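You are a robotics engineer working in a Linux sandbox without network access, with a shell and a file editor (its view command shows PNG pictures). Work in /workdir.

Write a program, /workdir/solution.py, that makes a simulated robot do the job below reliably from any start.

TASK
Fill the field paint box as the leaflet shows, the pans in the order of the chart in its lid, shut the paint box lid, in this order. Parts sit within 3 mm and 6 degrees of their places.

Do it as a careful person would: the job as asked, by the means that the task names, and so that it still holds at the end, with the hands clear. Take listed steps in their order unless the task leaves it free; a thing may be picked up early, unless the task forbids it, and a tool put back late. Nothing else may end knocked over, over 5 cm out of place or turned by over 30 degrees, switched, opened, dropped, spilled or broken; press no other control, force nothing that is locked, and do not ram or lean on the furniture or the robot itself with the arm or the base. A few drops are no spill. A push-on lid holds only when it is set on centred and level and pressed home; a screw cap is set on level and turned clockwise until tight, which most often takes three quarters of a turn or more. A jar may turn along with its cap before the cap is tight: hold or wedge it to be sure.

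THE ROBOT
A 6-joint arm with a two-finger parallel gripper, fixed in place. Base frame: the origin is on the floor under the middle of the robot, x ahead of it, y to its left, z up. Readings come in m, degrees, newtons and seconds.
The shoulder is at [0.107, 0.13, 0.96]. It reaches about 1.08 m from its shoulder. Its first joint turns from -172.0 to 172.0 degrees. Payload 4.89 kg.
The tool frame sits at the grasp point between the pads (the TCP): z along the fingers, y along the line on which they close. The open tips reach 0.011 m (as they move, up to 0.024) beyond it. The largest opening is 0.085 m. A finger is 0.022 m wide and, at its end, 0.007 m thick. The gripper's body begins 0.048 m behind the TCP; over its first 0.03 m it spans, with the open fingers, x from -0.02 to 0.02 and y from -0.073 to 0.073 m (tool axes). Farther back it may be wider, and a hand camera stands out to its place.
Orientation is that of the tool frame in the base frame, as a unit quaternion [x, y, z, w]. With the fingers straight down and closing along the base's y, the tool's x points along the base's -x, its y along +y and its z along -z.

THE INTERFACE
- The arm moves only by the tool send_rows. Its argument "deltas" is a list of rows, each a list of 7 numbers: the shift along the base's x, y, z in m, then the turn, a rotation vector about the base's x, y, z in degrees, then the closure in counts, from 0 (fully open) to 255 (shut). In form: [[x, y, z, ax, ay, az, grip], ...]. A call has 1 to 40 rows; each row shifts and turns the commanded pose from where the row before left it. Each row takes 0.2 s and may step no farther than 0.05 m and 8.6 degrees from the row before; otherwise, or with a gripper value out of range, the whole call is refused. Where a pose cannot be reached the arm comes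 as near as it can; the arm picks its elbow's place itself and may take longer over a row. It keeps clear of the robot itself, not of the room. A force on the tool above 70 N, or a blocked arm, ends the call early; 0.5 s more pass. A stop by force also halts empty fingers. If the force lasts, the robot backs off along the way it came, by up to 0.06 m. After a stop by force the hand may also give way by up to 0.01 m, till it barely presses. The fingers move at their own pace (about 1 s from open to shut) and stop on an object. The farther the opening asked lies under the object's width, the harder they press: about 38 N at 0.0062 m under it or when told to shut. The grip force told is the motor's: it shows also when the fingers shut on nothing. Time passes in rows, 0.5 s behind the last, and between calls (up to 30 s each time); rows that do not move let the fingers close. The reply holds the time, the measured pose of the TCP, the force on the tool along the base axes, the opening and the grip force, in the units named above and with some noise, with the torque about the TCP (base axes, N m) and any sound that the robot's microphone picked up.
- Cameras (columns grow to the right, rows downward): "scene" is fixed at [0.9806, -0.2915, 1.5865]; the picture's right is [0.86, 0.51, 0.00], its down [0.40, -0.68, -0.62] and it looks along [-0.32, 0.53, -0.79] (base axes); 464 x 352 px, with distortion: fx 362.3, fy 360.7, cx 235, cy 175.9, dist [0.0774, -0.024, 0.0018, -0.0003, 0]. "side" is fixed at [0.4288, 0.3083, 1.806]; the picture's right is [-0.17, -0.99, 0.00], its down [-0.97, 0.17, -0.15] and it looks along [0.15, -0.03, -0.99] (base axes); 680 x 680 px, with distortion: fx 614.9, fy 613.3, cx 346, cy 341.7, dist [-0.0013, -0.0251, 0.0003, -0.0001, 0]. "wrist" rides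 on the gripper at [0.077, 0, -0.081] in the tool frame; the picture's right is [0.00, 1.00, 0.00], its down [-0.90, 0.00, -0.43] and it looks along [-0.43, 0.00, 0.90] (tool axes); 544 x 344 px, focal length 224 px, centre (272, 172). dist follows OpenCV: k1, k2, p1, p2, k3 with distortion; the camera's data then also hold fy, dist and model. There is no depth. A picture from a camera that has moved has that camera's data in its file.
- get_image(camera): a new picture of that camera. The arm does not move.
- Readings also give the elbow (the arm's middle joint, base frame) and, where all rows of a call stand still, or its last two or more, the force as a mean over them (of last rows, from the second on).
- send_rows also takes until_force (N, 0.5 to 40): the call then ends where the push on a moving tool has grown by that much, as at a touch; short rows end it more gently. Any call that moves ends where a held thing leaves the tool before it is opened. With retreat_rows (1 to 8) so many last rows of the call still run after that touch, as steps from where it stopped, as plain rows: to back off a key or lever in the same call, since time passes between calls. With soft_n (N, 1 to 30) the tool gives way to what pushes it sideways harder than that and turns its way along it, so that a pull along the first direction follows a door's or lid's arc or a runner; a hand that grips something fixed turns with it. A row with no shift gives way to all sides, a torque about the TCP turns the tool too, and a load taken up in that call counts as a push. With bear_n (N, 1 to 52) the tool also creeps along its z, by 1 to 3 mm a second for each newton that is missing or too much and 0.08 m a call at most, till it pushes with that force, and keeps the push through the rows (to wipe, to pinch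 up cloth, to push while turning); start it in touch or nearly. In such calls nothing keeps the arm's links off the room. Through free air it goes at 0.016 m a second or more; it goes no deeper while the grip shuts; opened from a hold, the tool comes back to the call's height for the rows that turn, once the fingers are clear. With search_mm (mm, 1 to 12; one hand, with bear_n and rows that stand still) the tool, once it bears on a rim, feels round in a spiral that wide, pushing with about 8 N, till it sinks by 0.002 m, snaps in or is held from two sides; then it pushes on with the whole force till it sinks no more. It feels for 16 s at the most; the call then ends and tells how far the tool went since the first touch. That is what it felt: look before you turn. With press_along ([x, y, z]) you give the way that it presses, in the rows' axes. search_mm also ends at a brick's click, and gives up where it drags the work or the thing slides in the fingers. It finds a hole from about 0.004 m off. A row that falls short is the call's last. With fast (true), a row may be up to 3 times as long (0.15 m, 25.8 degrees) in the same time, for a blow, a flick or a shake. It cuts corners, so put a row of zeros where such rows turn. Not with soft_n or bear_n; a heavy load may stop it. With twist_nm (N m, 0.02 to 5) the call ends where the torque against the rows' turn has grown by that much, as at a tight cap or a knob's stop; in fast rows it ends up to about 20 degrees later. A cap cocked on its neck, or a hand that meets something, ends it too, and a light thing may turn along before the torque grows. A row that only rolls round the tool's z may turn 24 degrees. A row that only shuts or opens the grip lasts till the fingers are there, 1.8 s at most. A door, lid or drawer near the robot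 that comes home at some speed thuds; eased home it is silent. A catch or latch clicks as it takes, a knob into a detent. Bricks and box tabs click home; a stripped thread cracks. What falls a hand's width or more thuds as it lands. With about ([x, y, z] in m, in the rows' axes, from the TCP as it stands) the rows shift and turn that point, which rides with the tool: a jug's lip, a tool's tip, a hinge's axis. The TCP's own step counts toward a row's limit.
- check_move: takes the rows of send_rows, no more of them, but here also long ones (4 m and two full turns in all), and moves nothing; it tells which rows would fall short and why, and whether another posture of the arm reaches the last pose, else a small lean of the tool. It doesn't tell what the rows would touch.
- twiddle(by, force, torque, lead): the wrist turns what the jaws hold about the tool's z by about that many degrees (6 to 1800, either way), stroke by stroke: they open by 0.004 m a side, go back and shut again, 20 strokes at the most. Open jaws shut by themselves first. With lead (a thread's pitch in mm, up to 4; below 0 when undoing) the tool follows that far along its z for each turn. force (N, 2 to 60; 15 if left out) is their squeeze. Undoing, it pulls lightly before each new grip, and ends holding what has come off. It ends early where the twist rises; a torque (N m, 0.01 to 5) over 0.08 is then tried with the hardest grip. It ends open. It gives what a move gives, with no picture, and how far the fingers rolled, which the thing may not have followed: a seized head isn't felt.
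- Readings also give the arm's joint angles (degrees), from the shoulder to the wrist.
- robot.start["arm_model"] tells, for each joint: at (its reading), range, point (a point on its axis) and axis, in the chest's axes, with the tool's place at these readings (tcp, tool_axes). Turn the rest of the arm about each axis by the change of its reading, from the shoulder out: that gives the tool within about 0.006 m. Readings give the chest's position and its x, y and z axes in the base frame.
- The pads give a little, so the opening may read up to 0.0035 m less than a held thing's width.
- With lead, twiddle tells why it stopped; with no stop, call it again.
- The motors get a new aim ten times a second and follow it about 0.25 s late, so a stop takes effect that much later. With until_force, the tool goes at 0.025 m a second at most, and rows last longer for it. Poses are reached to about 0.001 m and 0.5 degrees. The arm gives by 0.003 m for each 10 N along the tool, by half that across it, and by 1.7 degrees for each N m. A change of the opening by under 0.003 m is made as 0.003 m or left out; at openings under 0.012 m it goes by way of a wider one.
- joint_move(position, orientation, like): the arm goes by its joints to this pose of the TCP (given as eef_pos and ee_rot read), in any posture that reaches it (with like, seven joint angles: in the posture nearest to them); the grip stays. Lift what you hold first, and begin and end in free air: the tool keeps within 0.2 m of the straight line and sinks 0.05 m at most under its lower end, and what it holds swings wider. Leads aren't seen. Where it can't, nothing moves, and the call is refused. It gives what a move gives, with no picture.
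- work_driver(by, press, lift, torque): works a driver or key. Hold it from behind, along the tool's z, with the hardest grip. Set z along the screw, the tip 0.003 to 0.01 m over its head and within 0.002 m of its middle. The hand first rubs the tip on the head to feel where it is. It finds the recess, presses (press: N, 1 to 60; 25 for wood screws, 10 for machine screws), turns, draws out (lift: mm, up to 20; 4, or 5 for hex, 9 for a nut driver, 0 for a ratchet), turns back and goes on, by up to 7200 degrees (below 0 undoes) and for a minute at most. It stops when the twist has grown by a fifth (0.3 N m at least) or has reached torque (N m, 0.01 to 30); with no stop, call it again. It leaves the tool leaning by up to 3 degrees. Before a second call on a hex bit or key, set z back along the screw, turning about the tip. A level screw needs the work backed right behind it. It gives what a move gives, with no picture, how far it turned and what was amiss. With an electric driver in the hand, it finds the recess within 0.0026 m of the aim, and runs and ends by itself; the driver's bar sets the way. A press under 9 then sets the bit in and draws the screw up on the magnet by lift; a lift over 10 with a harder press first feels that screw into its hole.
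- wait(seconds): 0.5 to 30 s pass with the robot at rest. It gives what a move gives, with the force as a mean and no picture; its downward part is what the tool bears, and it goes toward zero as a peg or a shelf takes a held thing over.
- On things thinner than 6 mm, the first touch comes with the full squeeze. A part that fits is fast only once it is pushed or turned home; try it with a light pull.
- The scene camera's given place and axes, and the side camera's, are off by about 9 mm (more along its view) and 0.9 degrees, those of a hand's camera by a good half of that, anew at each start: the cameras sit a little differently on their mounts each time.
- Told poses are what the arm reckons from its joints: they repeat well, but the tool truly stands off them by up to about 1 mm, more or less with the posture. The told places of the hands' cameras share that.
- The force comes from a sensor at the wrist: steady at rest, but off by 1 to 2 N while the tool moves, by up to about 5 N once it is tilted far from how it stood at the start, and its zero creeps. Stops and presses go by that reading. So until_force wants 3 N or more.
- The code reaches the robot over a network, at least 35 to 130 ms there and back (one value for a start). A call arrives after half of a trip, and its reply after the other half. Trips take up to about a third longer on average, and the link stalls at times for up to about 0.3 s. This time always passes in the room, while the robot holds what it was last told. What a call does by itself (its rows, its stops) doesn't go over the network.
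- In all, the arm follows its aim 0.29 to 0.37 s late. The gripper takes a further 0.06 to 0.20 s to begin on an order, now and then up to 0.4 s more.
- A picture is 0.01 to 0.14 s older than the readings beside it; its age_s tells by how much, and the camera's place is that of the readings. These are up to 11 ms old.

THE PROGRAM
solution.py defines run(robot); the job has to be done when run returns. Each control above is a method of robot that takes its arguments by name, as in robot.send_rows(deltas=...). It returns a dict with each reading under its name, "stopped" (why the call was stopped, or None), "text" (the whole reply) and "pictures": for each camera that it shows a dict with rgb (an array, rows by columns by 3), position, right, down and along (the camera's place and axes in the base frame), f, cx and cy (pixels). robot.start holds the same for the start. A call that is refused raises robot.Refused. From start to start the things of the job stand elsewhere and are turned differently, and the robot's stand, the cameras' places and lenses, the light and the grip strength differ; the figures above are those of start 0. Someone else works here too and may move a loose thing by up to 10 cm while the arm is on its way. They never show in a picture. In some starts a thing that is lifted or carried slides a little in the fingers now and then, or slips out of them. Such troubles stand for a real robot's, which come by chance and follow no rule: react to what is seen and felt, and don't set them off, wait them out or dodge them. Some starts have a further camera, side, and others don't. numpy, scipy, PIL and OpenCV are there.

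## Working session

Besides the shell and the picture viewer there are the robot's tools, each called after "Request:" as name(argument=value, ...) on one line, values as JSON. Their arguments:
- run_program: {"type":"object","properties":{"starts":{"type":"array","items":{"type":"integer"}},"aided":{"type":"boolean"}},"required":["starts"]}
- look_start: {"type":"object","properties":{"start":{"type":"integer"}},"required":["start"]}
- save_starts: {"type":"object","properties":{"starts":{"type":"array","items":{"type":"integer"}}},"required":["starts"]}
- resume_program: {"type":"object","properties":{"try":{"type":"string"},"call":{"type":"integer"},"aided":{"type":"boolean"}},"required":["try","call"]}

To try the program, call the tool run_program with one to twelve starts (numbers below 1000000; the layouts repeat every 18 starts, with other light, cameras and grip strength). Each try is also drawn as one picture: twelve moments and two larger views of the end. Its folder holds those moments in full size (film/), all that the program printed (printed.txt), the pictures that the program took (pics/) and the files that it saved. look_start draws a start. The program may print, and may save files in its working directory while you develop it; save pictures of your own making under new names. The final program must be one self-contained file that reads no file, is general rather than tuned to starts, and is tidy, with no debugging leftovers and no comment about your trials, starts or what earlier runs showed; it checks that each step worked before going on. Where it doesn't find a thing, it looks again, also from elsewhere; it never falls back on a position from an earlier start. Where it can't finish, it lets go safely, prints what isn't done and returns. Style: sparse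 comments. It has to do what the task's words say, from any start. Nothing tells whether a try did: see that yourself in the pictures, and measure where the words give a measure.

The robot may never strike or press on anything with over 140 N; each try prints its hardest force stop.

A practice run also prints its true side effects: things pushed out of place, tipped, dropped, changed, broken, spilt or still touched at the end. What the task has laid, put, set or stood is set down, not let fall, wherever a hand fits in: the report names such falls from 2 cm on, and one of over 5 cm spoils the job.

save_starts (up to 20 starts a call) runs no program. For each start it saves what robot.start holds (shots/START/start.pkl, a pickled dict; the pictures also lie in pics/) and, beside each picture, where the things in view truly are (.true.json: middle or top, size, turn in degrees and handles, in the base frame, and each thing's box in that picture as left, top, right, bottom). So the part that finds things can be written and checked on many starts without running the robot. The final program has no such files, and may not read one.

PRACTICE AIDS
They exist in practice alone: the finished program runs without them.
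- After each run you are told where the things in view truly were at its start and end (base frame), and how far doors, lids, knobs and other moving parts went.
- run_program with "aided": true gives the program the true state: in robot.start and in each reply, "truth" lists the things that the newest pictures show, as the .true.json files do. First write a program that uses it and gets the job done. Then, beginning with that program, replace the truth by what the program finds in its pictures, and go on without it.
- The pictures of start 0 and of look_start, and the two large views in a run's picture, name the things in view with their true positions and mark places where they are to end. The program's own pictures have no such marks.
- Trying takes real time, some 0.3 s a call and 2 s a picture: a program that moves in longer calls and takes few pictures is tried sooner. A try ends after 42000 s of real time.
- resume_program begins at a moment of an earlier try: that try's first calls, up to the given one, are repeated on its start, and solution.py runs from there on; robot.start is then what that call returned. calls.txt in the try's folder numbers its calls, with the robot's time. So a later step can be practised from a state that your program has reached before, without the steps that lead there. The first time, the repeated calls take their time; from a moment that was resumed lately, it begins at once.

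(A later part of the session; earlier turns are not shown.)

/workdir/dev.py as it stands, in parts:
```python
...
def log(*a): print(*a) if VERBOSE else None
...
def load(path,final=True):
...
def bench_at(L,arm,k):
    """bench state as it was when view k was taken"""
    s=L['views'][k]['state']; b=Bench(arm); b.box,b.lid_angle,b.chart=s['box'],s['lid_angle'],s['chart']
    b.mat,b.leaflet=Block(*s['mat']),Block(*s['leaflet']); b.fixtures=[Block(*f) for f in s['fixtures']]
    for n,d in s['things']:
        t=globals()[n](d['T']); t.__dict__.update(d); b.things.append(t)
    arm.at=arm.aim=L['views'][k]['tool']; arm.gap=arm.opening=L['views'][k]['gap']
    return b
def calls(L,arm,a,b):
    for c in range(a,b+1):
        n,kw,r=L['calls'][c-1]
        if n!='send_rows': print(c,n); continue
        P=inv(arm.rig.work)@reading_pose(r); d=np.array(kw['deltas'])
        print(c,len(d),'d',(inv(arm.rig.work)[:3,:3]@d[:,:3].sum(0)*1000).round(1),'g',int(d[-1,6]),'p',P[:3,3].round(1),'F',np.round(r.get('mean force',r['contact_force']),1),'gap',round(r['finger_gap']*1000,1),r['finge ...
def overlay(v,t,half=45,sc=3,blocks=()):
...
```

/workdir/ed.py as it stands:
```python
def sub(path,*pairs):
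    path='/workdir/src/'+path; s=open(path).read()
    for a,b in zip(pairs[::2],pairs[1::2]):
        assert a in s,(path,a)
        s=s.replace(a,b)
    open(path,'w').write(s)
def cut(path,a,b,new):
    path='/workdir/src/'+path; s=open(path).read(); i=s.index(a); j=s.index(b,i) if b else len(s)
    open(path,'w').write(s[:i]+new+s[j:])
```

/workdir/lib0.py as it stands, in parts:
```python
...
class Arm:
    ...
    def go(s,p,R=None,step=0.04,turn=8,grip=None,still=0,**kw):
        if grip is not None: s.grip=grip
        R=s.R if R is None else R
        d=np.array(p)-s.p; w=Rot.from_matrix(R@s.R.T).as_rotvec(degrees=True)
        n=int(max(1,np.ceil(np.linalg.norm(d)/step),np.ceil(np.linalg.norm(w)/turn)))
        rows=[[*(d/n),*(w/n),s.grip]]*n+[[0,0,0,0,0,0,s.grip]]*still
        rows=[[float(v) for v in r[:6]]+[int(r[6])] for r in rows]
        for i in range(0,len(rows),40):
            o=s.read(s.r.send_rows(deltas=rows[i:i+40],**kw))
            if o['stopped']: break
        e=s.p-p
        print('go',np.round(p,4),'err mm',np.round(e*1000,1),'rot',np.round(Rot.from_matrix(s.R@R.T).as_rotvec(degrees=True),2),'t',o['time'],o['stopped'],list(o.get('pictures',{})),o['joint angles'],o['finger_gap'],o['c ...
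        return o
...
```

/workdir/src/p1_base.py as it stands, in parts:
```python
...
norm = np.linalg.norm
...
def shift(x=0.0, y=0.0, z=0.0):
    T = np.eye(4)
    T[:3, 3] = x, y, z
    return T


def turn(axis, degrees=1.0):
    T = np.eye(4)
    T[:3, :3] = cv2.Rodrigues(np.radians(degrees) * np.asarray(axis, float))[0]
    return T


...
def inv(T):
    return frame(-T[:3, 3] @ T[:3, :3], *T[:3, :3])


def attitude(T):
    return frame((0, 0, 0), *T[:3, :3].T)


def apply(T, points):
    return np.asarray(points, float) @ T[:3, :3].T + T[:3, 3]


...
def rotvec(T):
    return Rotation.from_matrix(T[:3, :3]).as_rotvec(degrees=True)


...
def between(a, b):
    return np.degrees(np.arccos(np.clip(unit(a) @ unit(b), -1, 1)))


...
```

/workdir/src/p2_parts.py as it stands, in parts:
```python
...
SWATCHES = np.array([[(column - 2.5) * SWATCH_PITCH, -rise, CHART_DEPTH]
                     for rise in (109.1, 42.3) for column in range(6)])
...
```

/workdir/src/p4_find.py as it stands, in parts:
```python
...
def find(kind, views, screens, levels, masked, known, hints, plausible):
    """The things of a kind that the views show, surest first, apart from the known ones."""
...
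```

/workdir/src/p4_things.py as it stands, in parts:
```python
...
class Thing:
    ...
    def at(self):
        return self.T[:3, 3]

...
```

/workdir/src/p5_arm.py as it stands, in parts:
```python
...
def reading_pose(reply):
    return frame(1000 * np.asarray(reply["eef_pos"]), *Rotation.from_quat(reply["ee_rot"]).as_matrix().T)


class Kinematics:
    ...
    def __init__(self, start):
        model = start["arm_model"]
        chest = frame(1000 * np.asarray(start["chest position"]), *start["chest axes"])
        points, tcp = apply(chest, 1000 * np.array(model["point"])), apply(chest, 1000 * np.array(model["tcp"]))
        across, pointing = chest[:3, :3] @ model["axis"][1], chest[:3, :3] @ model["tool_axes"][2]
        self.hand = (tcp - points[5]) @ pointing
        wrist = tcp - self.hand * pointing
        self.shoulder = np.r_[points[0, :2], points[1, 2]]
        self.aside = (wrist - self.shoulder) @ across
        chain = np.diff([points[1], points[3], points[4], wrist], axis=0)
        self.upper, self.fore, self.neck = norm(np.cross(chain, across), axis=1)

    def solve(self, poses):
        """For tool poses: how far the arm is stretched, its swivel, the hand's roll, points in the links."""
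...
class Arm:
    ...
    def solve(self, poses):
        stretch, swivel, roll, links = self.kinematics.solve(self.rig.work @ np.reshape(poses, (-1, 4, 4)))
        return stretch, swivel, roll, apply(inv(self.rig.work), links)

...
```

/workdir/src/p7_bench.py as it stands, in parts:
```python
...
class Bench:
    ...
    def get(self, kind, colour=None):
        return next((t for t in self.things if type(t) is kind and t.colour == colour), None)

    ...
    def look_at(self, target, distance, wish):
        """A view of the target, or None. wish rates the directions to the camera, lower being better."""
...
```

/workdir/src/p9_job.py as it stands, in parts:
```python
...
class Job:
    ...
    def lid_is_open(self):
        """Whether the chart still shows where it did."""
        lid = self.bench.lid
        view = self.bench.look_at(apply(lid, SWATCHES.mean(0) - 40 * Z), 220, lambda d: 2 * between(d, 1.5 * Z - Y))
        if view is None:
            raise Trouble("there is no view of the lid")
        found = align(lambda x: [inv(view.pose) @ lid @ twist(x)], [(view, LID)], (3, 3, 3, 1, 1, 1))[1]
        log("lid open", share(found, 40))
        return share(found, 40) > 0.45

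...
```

Request:
run_program(starts=[19,26,35,24], aided=true)

```text
start 19: the program ran to its end; ended at 2191 s after 836 calls; force stops 0; side effects: none; picture: runs/020_start19/film.png
truly, at the start (base frame, m): pan holder middle [0.648, 0.549, 0.768], turned -45.0 degrees; paint pan middle [0.473, 0.554, 0.746], turned 85.0 degrees; paint pan middle [0.785, 0.089, 0.757], turned -147.0 degrees; paint pan middle [0.863, 0.213, 0.757], turned -160.0 degrees; paint pan middle [0.886, 0.434, 0.754], turned -27.0 degrees; paint pan middle [0.91, -0.074, 0.746], turned -116.0 degrees; paint pan middle [0.385, 0.503, 0.746], turned 23.0 degrees; paint pan middle [1.026, 0.281, 0.757], turned 60.0 degrees; paint pan middle [0.605, 0.455, 0.757], turned 5.0 degrees; paint pan middle [0.942, 0.417, 0.746], turned -75.0 degrees; paint pan middle [0.655, 0.226, 0.757], turned 1.0 degrees; paint pan middle [0.511, 0.593, 0.75], turned 144.0 degrees; paint pan middle [0.897, 0.01, 0.757], turned 53.0 degrees; travel brush middle [1.002, 0.238, 0.762], turned -45.0 degrees; gouache tube middle [0.905, 0.179, 0.757], turned -121.0 degrees; small sponge middle [0.94, 0.119, 0.759], turned 38.0 degrees
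truly, at the end (base frame, m): pan holder middle [0.722, 0.323, 0.764], turned -45.0 degrees; paint pan middle [0.697, 0.39, 0.764], turned 135.0 degrees; paint pan middle [0.716, 0.371, 0.764], turned -45.0 degrees; paint pan middle [0.734, 0.353, 0.764], turned -45.0 degrees; paint pan middle [0.752, 0.335, 0.764], turned -45.0 degrees; paint pan middle [0.771, 0.316, 0.764], turned -46.0 degrees; paint pan middle [0.79, 0.298, 0.764], turned -45.0 degrees; paint pan middle [0.655, 0.348, 0.764], turned 135.0 degrees; paint pan middle [0.674, 0.33, 0.764], turned 135.0 degrees; paint pan middle [0.692, 0.311, 0.764], turned -45.0 degrees; paint pan middle [0.71, 0.293, 0.764], turned -45.0 degrees; paint pan middle [0.729, 0.274, 0.764], turned 136.0 degrees; paint pan middle [0.748, 0.255, 0.764], turned -45.0 degrees; travel brush middle [0.657, 0.286, 0.761], turned -46.0 degrees; gouache tube middle [0.732, 0.212, 0.761], turned -45.0 degrees; small sponge middle [0.777, 0.227, 0.763], turned -45.0 degrees
The paint pan 4 could not be stowed: it is not where it was; a move was cut short (None)
Stopped: there is no view of the lid
Not done: shutting the lid.
cpu 442 calls 836 views 190

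start 26: the program ran to its end; ended at 1396 s after 666 calls; force stops 0; side effects: none; picture: runs/020_start26/film.png
truly, at the start (base frame, m): pan holder middle [0.507, 0.691, 0.768], turned -45.0 degrees; paint pan middle [0.362, 0.645, 0.757], turned -109.0 degrees; paint pan middle [0.718, 0.221, 0.757], turned -4.0 degrees; paint pan middle [0.733, 0.591, 0.753], turned 135.0 degrees; paint pan middle [0.54, 0.334, 0.757], turned -42.0 degrees; paint pan middle [0.932, 0.4, 0.75], turned 51.0 degrees; paint pan middle [0.333, 0.579, 0.757], turned 131.0 degrees; paint pan middle [0.774, 0.286, 0.757], turned -1.0 degrees; paint pan middle [0.217, 0.657, 0.746], turned 18.0 degrees; paint pan middle [0.692, 0.313, 0.757], turned -133.0 degrees; paint pan middle [0.437, 0.529, 0.757], turned -165.0 degrees; paint pan middle [0.29, 0.675, 0.746], turned 130.0 degrees; paint pan middle [0.916, 0.271, 0.753], turned 65.0 degrees; travel brush middle [0.861, 0.38, 0.762], turned -45.0 degrees; gouache tube middle [0.765, 0.356, 0.757], turned -45.0 degrees; small sponge middle [0.825, 0.189, 0.758], turned 76.0 degrees
truly, at the end (base frame, m): pan holder middle [0.58, 0.466, 0.764], turned -45.0 degrees; paint pan middle [0.556, 0.533, 0.764], turned -46.0 degrees; paint pan middle [0.574, 0.514, 0.764], turned 135.0 degrees; paint pan middle [0.592, 0.496, 0.764], turned 135.0 degrees; paint pan middle [0.612, 0.478, 0.764], turned -45.0 degrees; paint pan middle [0.629, 0.458, 0.764], turned 134.0 degrees; paint pan middle [0.648, 0.44, 0.764], turned 134.0 degrees; paint pan middle [0.513, 0.491, 0.764], turned 134.0 degrees; paint pan middle [0.531, 0.473, 0.764], turned -46.0 degrees; paint pan middle [0.55, 0.454, 0.764],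 turned -45.0 degrees; paint pan middle [0.568, 0.436, 0.764], turned 135.0 degrees; paint pan middle [0.587, 0.416, 0.764], turned 135.0 degrees; paint pan middle [0.605, 0.399, 0.764], turned -45.0 degrees; travel brush middle [0.516, 0.428, 0.761], turned -45.0 degrees; gouache tube middle [0.591, 0.353, 0.761], turned -46.0 degrees; small sponge middle [0.634, 0.37, 0.763], turned 135.0 degrees
Stopped: there is no view of the lid
Not done: shutting the lid.
cpu 177 calls 666 views 158

start 35: the program ran to its end; ended at 1242 s after 585 calls; force stops 0; side effects: none; picture: runs/020_start35/film.png
truly, at the start (base frame, m): pan holder middle [0.542, 0.655, 0.768], turned -45.0 degrees; paint pan middle [0.407, 0.684, 0.753], turned 75.0 degrees; paint pan middle [0.729, 0.146, 0.757], turned -128.0 degrees; paint pan middle [0.496, 0.483, 0.757], turned -3.0 degrees; paint pan middle [0.736, 0.298, 0.757], turned -157.0 degrees; paint pan middle [0.989, 0.31, 0.757], turned -12.0 degrees; paint pan middle [0.27, 0.607, 0.746], turned -145.0 degrees; paint pan middle [0.872, 0.319, 0.757], turned -37.0 degrees; paint pan middle [0.424, 0.501, 0.757], turned 50.0 degrees; paint pan middle [0.835, 0.466, 0.757], turned 178.0 degrees; paint pan middle [0.755, 0.549, 0.757], turned 165.0 degrees; paint pan middle [0.45, 0.625, 0.757], turned -103.0 degrees; paint pan middle [0.842, 0.07, 0.746], turned 113.0 degrees; travel brush middle [0.896, 0.344, 0.762], turned -45.0 degrees; gouache tube middle [0.8, 0.275, 0.757], turned -157.0 degrees; small sponge middle [0.921, 0.204, 0.756], turned -169.0 degrees
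truly, at the end (base frame, m): pan holder middle [0.617, 0.43, 0.764], turned -45.0 degrees; paint pan middle [0.592, 0.497, 0.764], turned 136.0 degrees; paint pan middle [0.61, 0.479, 0.764], turned -45.0 degrees; paint pan middle [0.629, 0.46, 0.764], turned -45.0 degrees; paint pan middle [0.647, 0.441, 0.764], turned -45.0 degrees; paint pan middle [0.666, 0.422, 0.764], turned -45.0 degrees; paint pan middle [0.684, 0.405, 0.764], turned 135.0 degrees; paint pan middle [0.549, 0.454, 0.764], turned 135.0 degrees; paint pan middle [0.568, 0.436, 0.764], turned 135.0 degrees; paint pan middle [0.587, 0.418, 0.764], turned -45.0 degrees; paint pan middle [0.605, 0.399, 0.764], turned 135.0 degrees; paint pan middle [0.624, 0.381, 0.764], turned 135.0 degrees; paint pan middle [0.642, 0.363, 0.764], turned 135.0 degrees; travel brush middle [0.551, 0.393, 0.761], turned -45.0 degrees; gouache tube middle [0.625, 0.318, 0.761], turned -45.0 degrees; small sponge middle [0.67, 0.333, 0.763], turned 135.0 degrees
Stopped: there is no view of the lid
Not done: shutting the lid.
cpu 174 calls 585 views 143

start 24: the program ran to its end; ended at 1621 s after 740 calls; force stops 0; side effects: none; picture: runs/020_start24/film.png
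truly, at the start (base frame, m): pan holder middle [0.578, 0.549, 0.768], turned -45.0 degrees; paint pan middle [0.455, 0.658, 0.746], turned -60.0 degrees; paint pan middle [0.754, 0.069, 0.757], turned -45.0 degrees; paint pan middle [0.771, 0.412, 0.757], turned 49.0 degrees; paint pan middle [0.623, 0.183, 0.757], turned 4.0 degrees; paint pan middle [1.001, 0.081, 0.746], turned 156.0 degrees; paint pan middle [0.499, 0.421, 0.757], turned -134.0 degrees; paint pan middle [0.705, 0.021, 0.75], turned -160.0 degrees; paint pan middle [0.316, 0.5, 0.746], turned -109.0 degrees; paint pan middle [0.823, 0.366, 0.757], turned 100.0 degrees; paint pan middle [0.691, 0.51, 0.757], turned -57.0 degrees; paint pan middle [0.425, 0.457, 0.757], turned -128.0 degrees; paint pan middle [0.913, 0.144, 0.757], turned -118.0 degrees; travel brush middle [0.931, 0.238, 0.762], turned -45.0 degrees; gouache tube middle [0.835, 0.214, 0.757], turned -45.0 degrees; small sponge middle [0.889, -0.002, 0.748], turned 111.0 degrees
truly, at the end (base frame, m): pan holder middle [0.652, 0.323, 0.764], turned -45.0 degrees; paint pan middle [0.627, 0.39, 0.764], turned -45.0 degrees; paint pan middle [0.645, 0.372, 0.764], turned -46.0 degrees; paint pan middle [0.664, 0.353, 0.764], turned 135.0 degrees; paint pan middle [0.681, 0.335, 0.764], turned 135.0 degrees; paint pan middle [0.7, 0.317, 0.764], turned 135.0 degrees; paint pan middle [0.719, 0.298, 0.764], turned 134.0 degrees; paint pan middle [0.584, 0.348, 0.764], turned -45.0 degrees; paint pan middle [0.603, 0.329, 0.764], turned -45.0 degrees; paint pan middle [0.621, 0.311, 0.764], turned 134.0 degrees; paint pan middle [0.64, 0.293, 0.764], turned -46.0 degrees; paint pan middle [0.659, 0.274, 0.764], turned 135.0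 degrees; paint pan middle [0.677, 0.256, 0.764], turned 135.0 degrees; travel brush middle [0.586, 0.287, 0.761], turned -45.0 degrees; gouache tube middle [0.661, 0.212, 0.761], turned -46.0 degrees; small sponge middle [0.706, 0.228, 0.763], turned 135.0 degrees
Stopped: there is no view of the lid
Not done: shutting the lid.
cpu 339 calls 740 views 195
```

```bash
cd /workdir; python - <<'E'
from ed import *
sub('p9_job.py','''        lid = self.bench.lid
        view = self.bench.look_at(apply(lid, SWATCHES.mean(0)), 260,''','''        lid = self.bench.lid
        view = self.bench.look_at(apply(lid, SWATCHES.mean(0) - 40 * Z), 220,''')
E
timeout 200 python rep.py 020 | cut -c1-200; awk '/== paint pan 3/{f=1} /== paint pan 4 /{f=0} f' runs/020_start19/log.txt | grep -v track | cut -c1-130 | head -40
```

```text
--- 020_start19 The paint pan 4 could not be stowed: it is not where it was; a move was cut short (None) | Stopped: there is no view of the lid | Not done: shutting the lid. | cpu 442 calls 836 views 
   looks 36 | [3.1 0.8 0.1] [1.8 -0.4 -0.1] [1.0 -3.4 0.0] [0.3 0.0 0.2] | lid [] ['[-0.1 0.1 0.1] [-0.1 -0.1 -0.1]']
     c128 v38 pan1: it is not where it was
     c199 v55 pan3: it is not where it was
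     c203 v55 pan3: a move was cut short (None)
     c214 v58 pan3: it is not where it was
     c254 v67 pan3: gave up
     v89 pan6 slid
     v161 final water cup None 0.53 [3.1 0.8 0.1] False
     v161 final brush None 1.00 [1.0 -3.4 0.0] False
     c708 v164 pan3: it is not where it was
     c720 v166 pan3: a move was cut short (None)
     c733 v169 pan3: it is not where it was
     c736 v169 pan3: a move was cut short (None)
     c757 v173 pan3: a move was cut short (stopped in row 39: the hel
     c799 v185 brush: it cannot be gripped
--- 020_start24 Stopped: there is no view of the lid | Not done: shutting the lid. | cpu 339 calls 740 views 195
   looks 33 | [-0.2 0.2 -0.0] [0.8 0.2 -0.3] [0.5 -0.1 0.0] [0.4 0.0 -0.3] | lid [] ['[0.1 0.2 0.1] [-0.2 -0.0 0.1]']
     v39 pan2 slid
--- 020_start26 Stopped: there is no view of the lid | Not done: shutting the lid. | cpu 177 calls 666 views 158
   looks 26 | [2.3 0.9 -0.3] [-0.0 0.0 -0.2] [1.5 -0.6 0.0] [0.5 0.6 -0.1] | lid [] ['[0.0 0.2 0.4] [-0.1 -0.0 0.0]']
     c80 v26 pan0: a move was cut short (stopped in row 15: the hel
     v43 pan2 slid
     c341 v81 pan6: a move was cut short (stopped in row 13: the hel
     v155 final water cup None 0.50 [2.3 0.9 -0.3] False
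--- 020_start35 Stopped: there is no view of the lid | Not done: shutting the lid. | cpu 174 calls 585 views 143
   looks 22 | [0.9 0.3 -0.1] [0.4 -0.9 -0.3] [-0.0 -0.2 0.0] [-0.4 -0.2 -0.6] | lid [] ['[-0.4 0.2 0.2] [-0.2 -0.1 -0.0]']
     v140 final paint pan 0 0.00 [-0.9 0.4 1.1] False
c194 v54 == paint pan 3 (3 [15.4 210.0 6.0] 1.00 2 True 0.00)
c194 v54 plan paint pan 3 5.00 30.00 36.00 [200.0 -70.0 6.0]
c199 v55 pregrasp 0.38 [0.3 1.6 -0.0] [-0.0 -0.0 -2.3]
c199 v55 TROUBLE it is not where it was
c203 v55 TROUBLE a move was cut short (None)
c209 v57 == paint pan 3 (3 [15.5 210.0 6.0] 1.00 2 True 0.00)
c209 v57 plan paint pan 3 5.00 30.00 36.00 [200.0 -70.0 6.0]
c214 v58 pregrasp 0.40 [0.5 1.5 -0.0] [-0.0 -0.0 -3.2]
c214 v58 TROUBLE it is not where it was
c222 v60 == paint pan 3 (3 [15.1 210.0 6.0] 1.00 2 True 0.00)
c222 v60 plan paint pan 3 5.00 30.00 36.00 [200.0 -70.0 6.0]
c227 v61 pregrasp 0.39 [0.6 1.3 0.0] [-0.0 -0.0 -2.6]
c227 v61 TROUBLE it is not where it was
c235 v63 == paint pan 3 (3 [15.2 209.9 6.0] 1.00 2 True 0.00)
c235 v63 plan paint pan 3 5.00 30.00 36.00 [200.0 -70.0 6.0]
c240 v64 pregrasp 0.42 [0.7 1.5 0.0] [-0.0 -0.0 -2.1]
c240 v64 TROUBLE it is not where it was
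c248 v66 == paint pan 3 (3 [15.2 210.0 6.0] 1.00 2 True 0.00)
c248 v66 plan paint pan 3 5.00 30.00 36.00 [200.0 -70.0 6.0]
c253 v67 pregrasp 0.39 [0.5 1.3 -0.0] [-0.0 -0.0 -2.2]
c253 v67 TROUBLE it is not where it was
c254 v67 TROUBLE gave up
c703 v163 == paint pan 3 (3 [15.1 210.5 6.0] 0.95 2 True 0.00)
c703 v163 plan paint pan 3 10.00 30.00 36.00 [200.0 20.0 6.0]
c708 v164 pregrasp 0.38 [0.7 1.2 0.0] [-0.0 0.0 -3.4]
c708 v164 TROUBLE it is not where it was
c716 v166 == paint pan 3 (3 [15.1 210.5 6.0] 0.96 2 True 0.00)
c716 v166 plan paint pan 3 10.00 30.00 36.00 [200.0 20.0 6.0]
c720 v166 TROUBLE a move was cut short (None)
c728 v168 == paint pan 3 (3 [15.1 210.6 6.0] 0.96 2 True 0.00)
c728 v168 plan paint pan 3 10.00 30.00 36.00 [200.0 20.0 6.0]
c733 v169 pregrasp 0.37 [0.9 1.2 -0.0] [-0.0 0.0 -3.8]
c733 v169 TROUBLE it is not where it was
c736 v169 TROUBLE a move was cut short (None)
c742 v171 == paint pan 3 (3 [15.4 207.3 4.2] 0.99 2 False 30.42)
c742 v171 plan paint pan 3 29.57 35.64 51.64 [200.0 20.0 6.0]
c746 v172 pregrasp 1.00 [-0.2 -0.1 -0.3] [0.5 -0.1 0.5]
c753 v172 gripped 35.60 25.50 [-0.1 -0.9 -2.1] 35.64 30.00
c754 v173 held 1.00 [0.7 0.1 0.3] [-0.0 -0.0 0.0] 35.60 25.50
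c754 v173 held 1.00 [1.5 0.2 -0.8] [-0.1 0.1 -0.2] 35.60 25.50
```

```bash
cd /workdir && grep -E "==|plan|stroke" runs/020_start24/log.txt | sed -n 4,22p | cut -c1-110; sed -n '/^c79[0-9]/,$p' runs/020_start19/log.txt | grep -v track | cut -c1-120 | tail -12; timeout 100 python - <<'E'
from dev import *
L,arm,V=load('020_start19'); W=inv(arm.rig.work)
for c in (203,720,736):
    T=reading_pose([x for x in L['calls'][:c-1] if x[0]=='send_rows'][-1][2]); rows=L['calls'][c-1][1]['deltas']; r=L['calls'][c-1][2]; S=[]
    for d in rows:
        T=shift(*T[:3,3]+1000*np.array(d[:3]))@turn(d[3:6])@attitude(T); S.append(arm.solve(W@T)[0][0])
    print(c,len(rows),'max stretch',np.round(max(S),4),'at',np.argmax(S),'end',np.round(arm.solve(W@reading_pose(r))[0][0],4),(W@reading_pose(r))[:3,3].round(),r['joint angles'],r['text'][r['text'].find('chest axes'):].split('\n',1)[-1][:330])
E
```

```text
c64 v24 plan paint pan 0 0.00 30 46 False
c93 v30 == paint pan 1 (1 [230.2 -94.9 6.0] 1.00 2 True 0.00)
c93 v30 plan paint pan 1 0.00 30 46 False
c123 v36 == paint pan 2 (None [228.7 -164.7 -1.0] 0.95 2 True 90.00)
c123 v36 plan paint pan None 50.00 30.00 46.00 [230.0 -100.0 6.0]
c145 v41 == paint pan 2 (6 [230.0 -101.5 6.0] 1.00 2 True 0.00)
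c149 v43 == paint pan 2 None
c153 v45 == paint pan 2 None
c157 v47 == paint pan 2 None
c161 v49 == paint pan 2 None
c177 v57 == paint pan 2 None
c193 v65 == paint pan 2 None
c197 v67 == paint pan 2 None
c207 v72 == paint pan 2 None
c211 v74 == paint pan 2 None
c234 v85 == paint pan 2 (2 [-0.8 159.7 6.0] 1.00 2 True 0.00)
c234 v85 plan paint pan 2 25.00 35.64 51.64 [200.0 -10.0 6.0]
c266 v90 == paint pan 2 (2 [199.9 -9.3 6.0] 1.00 2 True 0.00)
c266 v90 plan paint pan 2 0.00 30 46 False
c790 v181 verify 0.97 [1.1 -0.2 0.2] (1.10 2.37)
c795 v183 == water cup None (None [84.6 41.9 12.9] 0.81 2 True 0.00)
c799 v185 == brush None (None [-42.1 -60.3 14.2] 0.74 2 False 1.66)
c799 v185 TROUBLE it cannot be gripped
c804 v187 == brush None (None [-42.8 -62.7 10.0] 0.65 2 False 0.36)
c806 v188 verify 1.00 [1.0 -1.5 0.0] (1.82 3.23)
c823 v188 stroke [0.0 3.0 0.0] -0.19 [-0.6 0.8 2.9] 0 0.13
c829 v189 verify 1.00 [1.0 0.2 0.0] (1.02 0.69)
203 20 max stretch 0.9938 at 10 end 0.9652 [ 15. 202.  99.] [18.1, 67.2, 0.0, 30.5, 106.7, 85.4, 153.3] chest axes: [[1.0, 0.0001, 0.0], [-0.0001, 1.0, 0.0], [0.0, 0.0, 1.0]]
720 24 max stretch 0.9955 at 0 end 0.9844 [  8. 212.  40.] [21.8, 76.2, 0.0, 20.3, 103.5, 97.1, -134.4] chest axes: [[1.0, 0.0, 0.0], [0.0, 1.0, 0.0], [0.0, 0.0, 1.0]]
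736 40 max stretch 0.8781 at 39 end 0.8814 [202.  74. 100.] [2.2, 55.4, 0.0, 56.4, 126.8, 80.3, 119.5] chest axes: [[1.0, 0.0, 0.0], [0.0, 1.0, 0.0], [0.0, 0.0, 1.0]]
```

```bash
cd /workdir && timeout 200 python - <<'E'
from dev import *
L,arm,V=load('020_start19'); W=inv(arm.rig.work)
for c in (203,720,736):
    prev=[x for x in L['calls'][:c-1] if x[0]=='send_rows'][-1]; T=reading_pose(prev[2]); rows=L['calls'][c-1][1]['deltas']; r=L['calls'][c-1][2]
    for d in rows: T=shift(*T[:3,3]+1000*np.array(d[:3]))@turn(d[3:6])@attitude(T)
    A=reading_pose(r); print(c,'miss',(W@A-W@T)[:3,3].round(1),rotvec(A@inv(T)).round(1),'dt',round(r['time']-prev[2]['time'],1),r['contact_force'],r['finger_gap'],[k for k in r if k not in prev[2]],r['text'][-150:].replace('\n','|'))
calls(L,arm,199,204); calls(L,arm,718,721); calls(L,arm,734,737)
L,arm,V=load('020_start24')
for k in (41,43,45,47,55,63,65,70,72,83):
    b=bench_at(L,arm,k+1); print(k,[(t.at.round(),round(t.fit,2),t.seen,round(between(t.T[:3,2],Z))) for t in b.things if type(t) is Pan and t.colour is None],sorted(t.colour for t in b.things if type(t) is Pan and t.colour is not None) if k in(41,83) else '')
E
```

```text
203 miss [-0.3  0.7  0.3] [-0.1  0.   0. ] dt 4.7 [0.6, -0.8, 0.3] 0.0359 ['mean force'] n about the tool's z of: [20.0, -320.0]|chest position: [0.0001, -0.0001, 0.96]|chest axes: [[1.0, 0.0001, 0.0], [-0.0001, 1.0, 0.0], [0.0, 0.0, 1.0]]
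720 miss [0.1 1.6 0.8] [-0.2 -0.1 -0.3] dt 5.5 [0.3, -0.4, -0.5] 0.0365 ['mean force'] w a turn about the tool's z of: [310.0, -40.0]|chest position: [0.0001, -0.0001, 0.96]|chest axes: [[1.0, 0.0, 0.0], [0.0, 1.0, 0.0], [0.0, 0.0, 1.0]]
736 miss [1.4 1.  1.6] [0.2 0.3 0.1] dt 8.8 [-0.1, -0.7, 0.4] 0.0365 [] w a turn about the tool's z of: [50.0, -290.0]|chest position: [0.0001, -0.0001, 0.96]|chest axes: [[1.0, 0.0, 0.0], [0.0, 1.0, 0.0], [0.0, 0.0, 1.0]]
199 get_image
200 3 d [0. 0. 0.] g 147 p [ 11.7 208.2  39.2] F [ 0.3 -0.5 -0.1] gap 35.9 0.1  
201 40 d [189.  -44.9  16.9] g 147 p [201.2 164.2  57.6] F [ 0.8 -1.2 -0.1] gap 35.9 0.1  
202 40 d [ -3.1 -93.9  38.9] g 147 p [199.1  70.2  97.3] F [ 0.3 -0.8  0.5] gap 35.9 0.0  
203 20 d [-183.6  131.5    1.2] g 147 p [ 15.3 202.4  98.8] F [ 0.  -0.8  0.6] gap 35.9 0.0  
204 3 d [0. 0. 0.] g 147 p [ 15.3 202.4  98.8] F [ 0.6 -0.9  0.6] gap 35.9 0.1  
718 40 d [ 204.9 -133.2  -18.7] g 147 p [214.6  68.5  76.8] F [ 0.8 -1.9  1. ] gap 36.5 0.0  
719 40 d [-43.6 167.6 -23. ] g 147 p [169.9 236.6  53.7] F [ 0.6 -1.8 -1. ] gap 36.5 0.0  
720 24 d [-161.9  -26.5  -15. ] g 147 p [  8.1 211.6  39.5] F [ 0.2 -0.4 -0.6] gap 36.5 0.0  
721 3 d [0. 0. 0.] g 147 p [  8.3 211.6  39.4] F [ 0.3 -0.4 -0.5] gap 36.5 0.0  
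734 3 d [0. 0. 0.] g 147 p [ 14.1 211.   38.7] F [ 0.8 -0.2 -0.9] gap 36.5 0.0  
735 40 d [ 192.7 -137.7   24.6] g 147 p [207.6  73.5  63.9] F [ 1.6 -3.4  1.8] gap 36.5 0.1  
736 40 d [-7.4 -0.8 34.6] g 147 p [201.5  73.7 100.1] F [-0.1 -0.7  0.4] gap 36.5 0.1  
737 3 d [0. 0. 0.] g 147 p [201.6  73.6 100.2] F [ 0.1 -0.7  0.4] gap 36.5 0.1  
41 [(array([  83., -109.,   26.]), np.float32(0.74), 1, 98)] [0, 1, 3, 4, 5, 6, 7, 8, 9, 10, 11]
43 [(array([30., -8., 21.]), np.float32(0.83), 2, 176)] 
45 [(array([-34., -24.,  26.]), np.float64(0.95), 2, 141)] 
47 [(array([45., 32., 25.]), np.float64(0.9), 2, 128)] 
55 [(array([-80., -24.,  17.]), np.float32(0.89), 2, 180)] 
63 [(array([249.,  48.,  16.]), np.float32(0.82), 1, 102)] 
65 [(array([72.,  4., 15.]), np.float32(0.97), 1, 102)] 
70 [(array([-35.,  52.,  24.]), np.float32(0.81), 3, 113)] 
72 [(array([427., 194.,   5.]), np.float32(0.94), 1, 94)] 
83 [] [0, 1, 2, 3, 4, 5, 6, 7, 8, 9, 10, 11]
```

```bash
cd /workdir && cat > t_round.py <<'E'
from dev import *
L=pickle.load(open('runs/020_start19/log.pkl','rb')); C=[c for c in L['calls'] if c[0]=='send_rows']; R=[]
for p,c in zip(C,C[1:]):
    d=np.array(c[1]['deltas'])
    if len(d)<20 or c[2]['stopped'] or p[2]['stopped']: continue
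    A=reading_pose(c[2]); row=[]
    for ds,dr in ((9,9),(4,2),(4,1),(3,0)):
        T=reading_pose(p[2])
        for r in d: T=shift(*T[:3,3]+1000*r[:3].round(ds))@turn(r[3:6].round(dr))@attitude(T)
        row+=[norm((A-T)[:3,3]),norm(rotvec(A@inv(T)))]
    R.append(row)
print(len(R),np.sqrt(np.mean(np.square(R),0)).round(3))
out=[]
for d in sorted(glob.glob('runs/0[12][0478]_start*/log.pkl')):
    L=pickle.load(open(d,'rb')); s=[v['state'] for v in L['views'] if v['state']]
    if not s or s[-1]['chart'] is None: continue
    m=[(np.sort(norm(s[-1]['chart']-t['tone'],axis=1))[:2],t['colour'],np.argsort(norm(s[-1]['chart']-t['tone'],axis=1))[1]) for n,t in s[-1]['things'] if n=='Pan' and t.get('tone') is not None]
    if m: w=max(m,key=lambda x:x[0][0]/x[0][1]); out.append(f"{d.split('/')[1][2:]}:{w[1]}/{w[2]} {w[0][0]:.2f}/{w[0][1]:.2f}")
print('; '.join(out))
E
timeout 400 python t_round.py
```

```text
77 [ 1.24  0.3   0.62  0.3   0.62  0.57 10.38  5.92]
0_start0:4/3 0.24/1.09; 4_start0:10/11 0.13/0.73; 4_start2:10/11 0.19/0.59; 4_start4:4/3 0.31/1.13; 4_start7:10/11 0.14/0.64; 7_start17:10/11 0.14/0.63; 7_start3:4/3 0.33/1.15; 7_start6:9/11 0.16/0.65; 8_start10:11/9 0.14/0.69; 8_start11:10/11 0.14/0.66; 8_start12:11/9 0.16/0.67; 8_start13:11/9 0.10/0.70; 8_start14:10/11 0.16/0.66; 8_start15:8/9 0.17/0.91; 8_start16:4/3 0.26/1.06; 0_start19:10/11 0.19/0.57; 0_start24:9/11 0.16/0.66; 0_start26:10/11 0.15/0.70; 0_start35:0/1 0.50/1.92
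```

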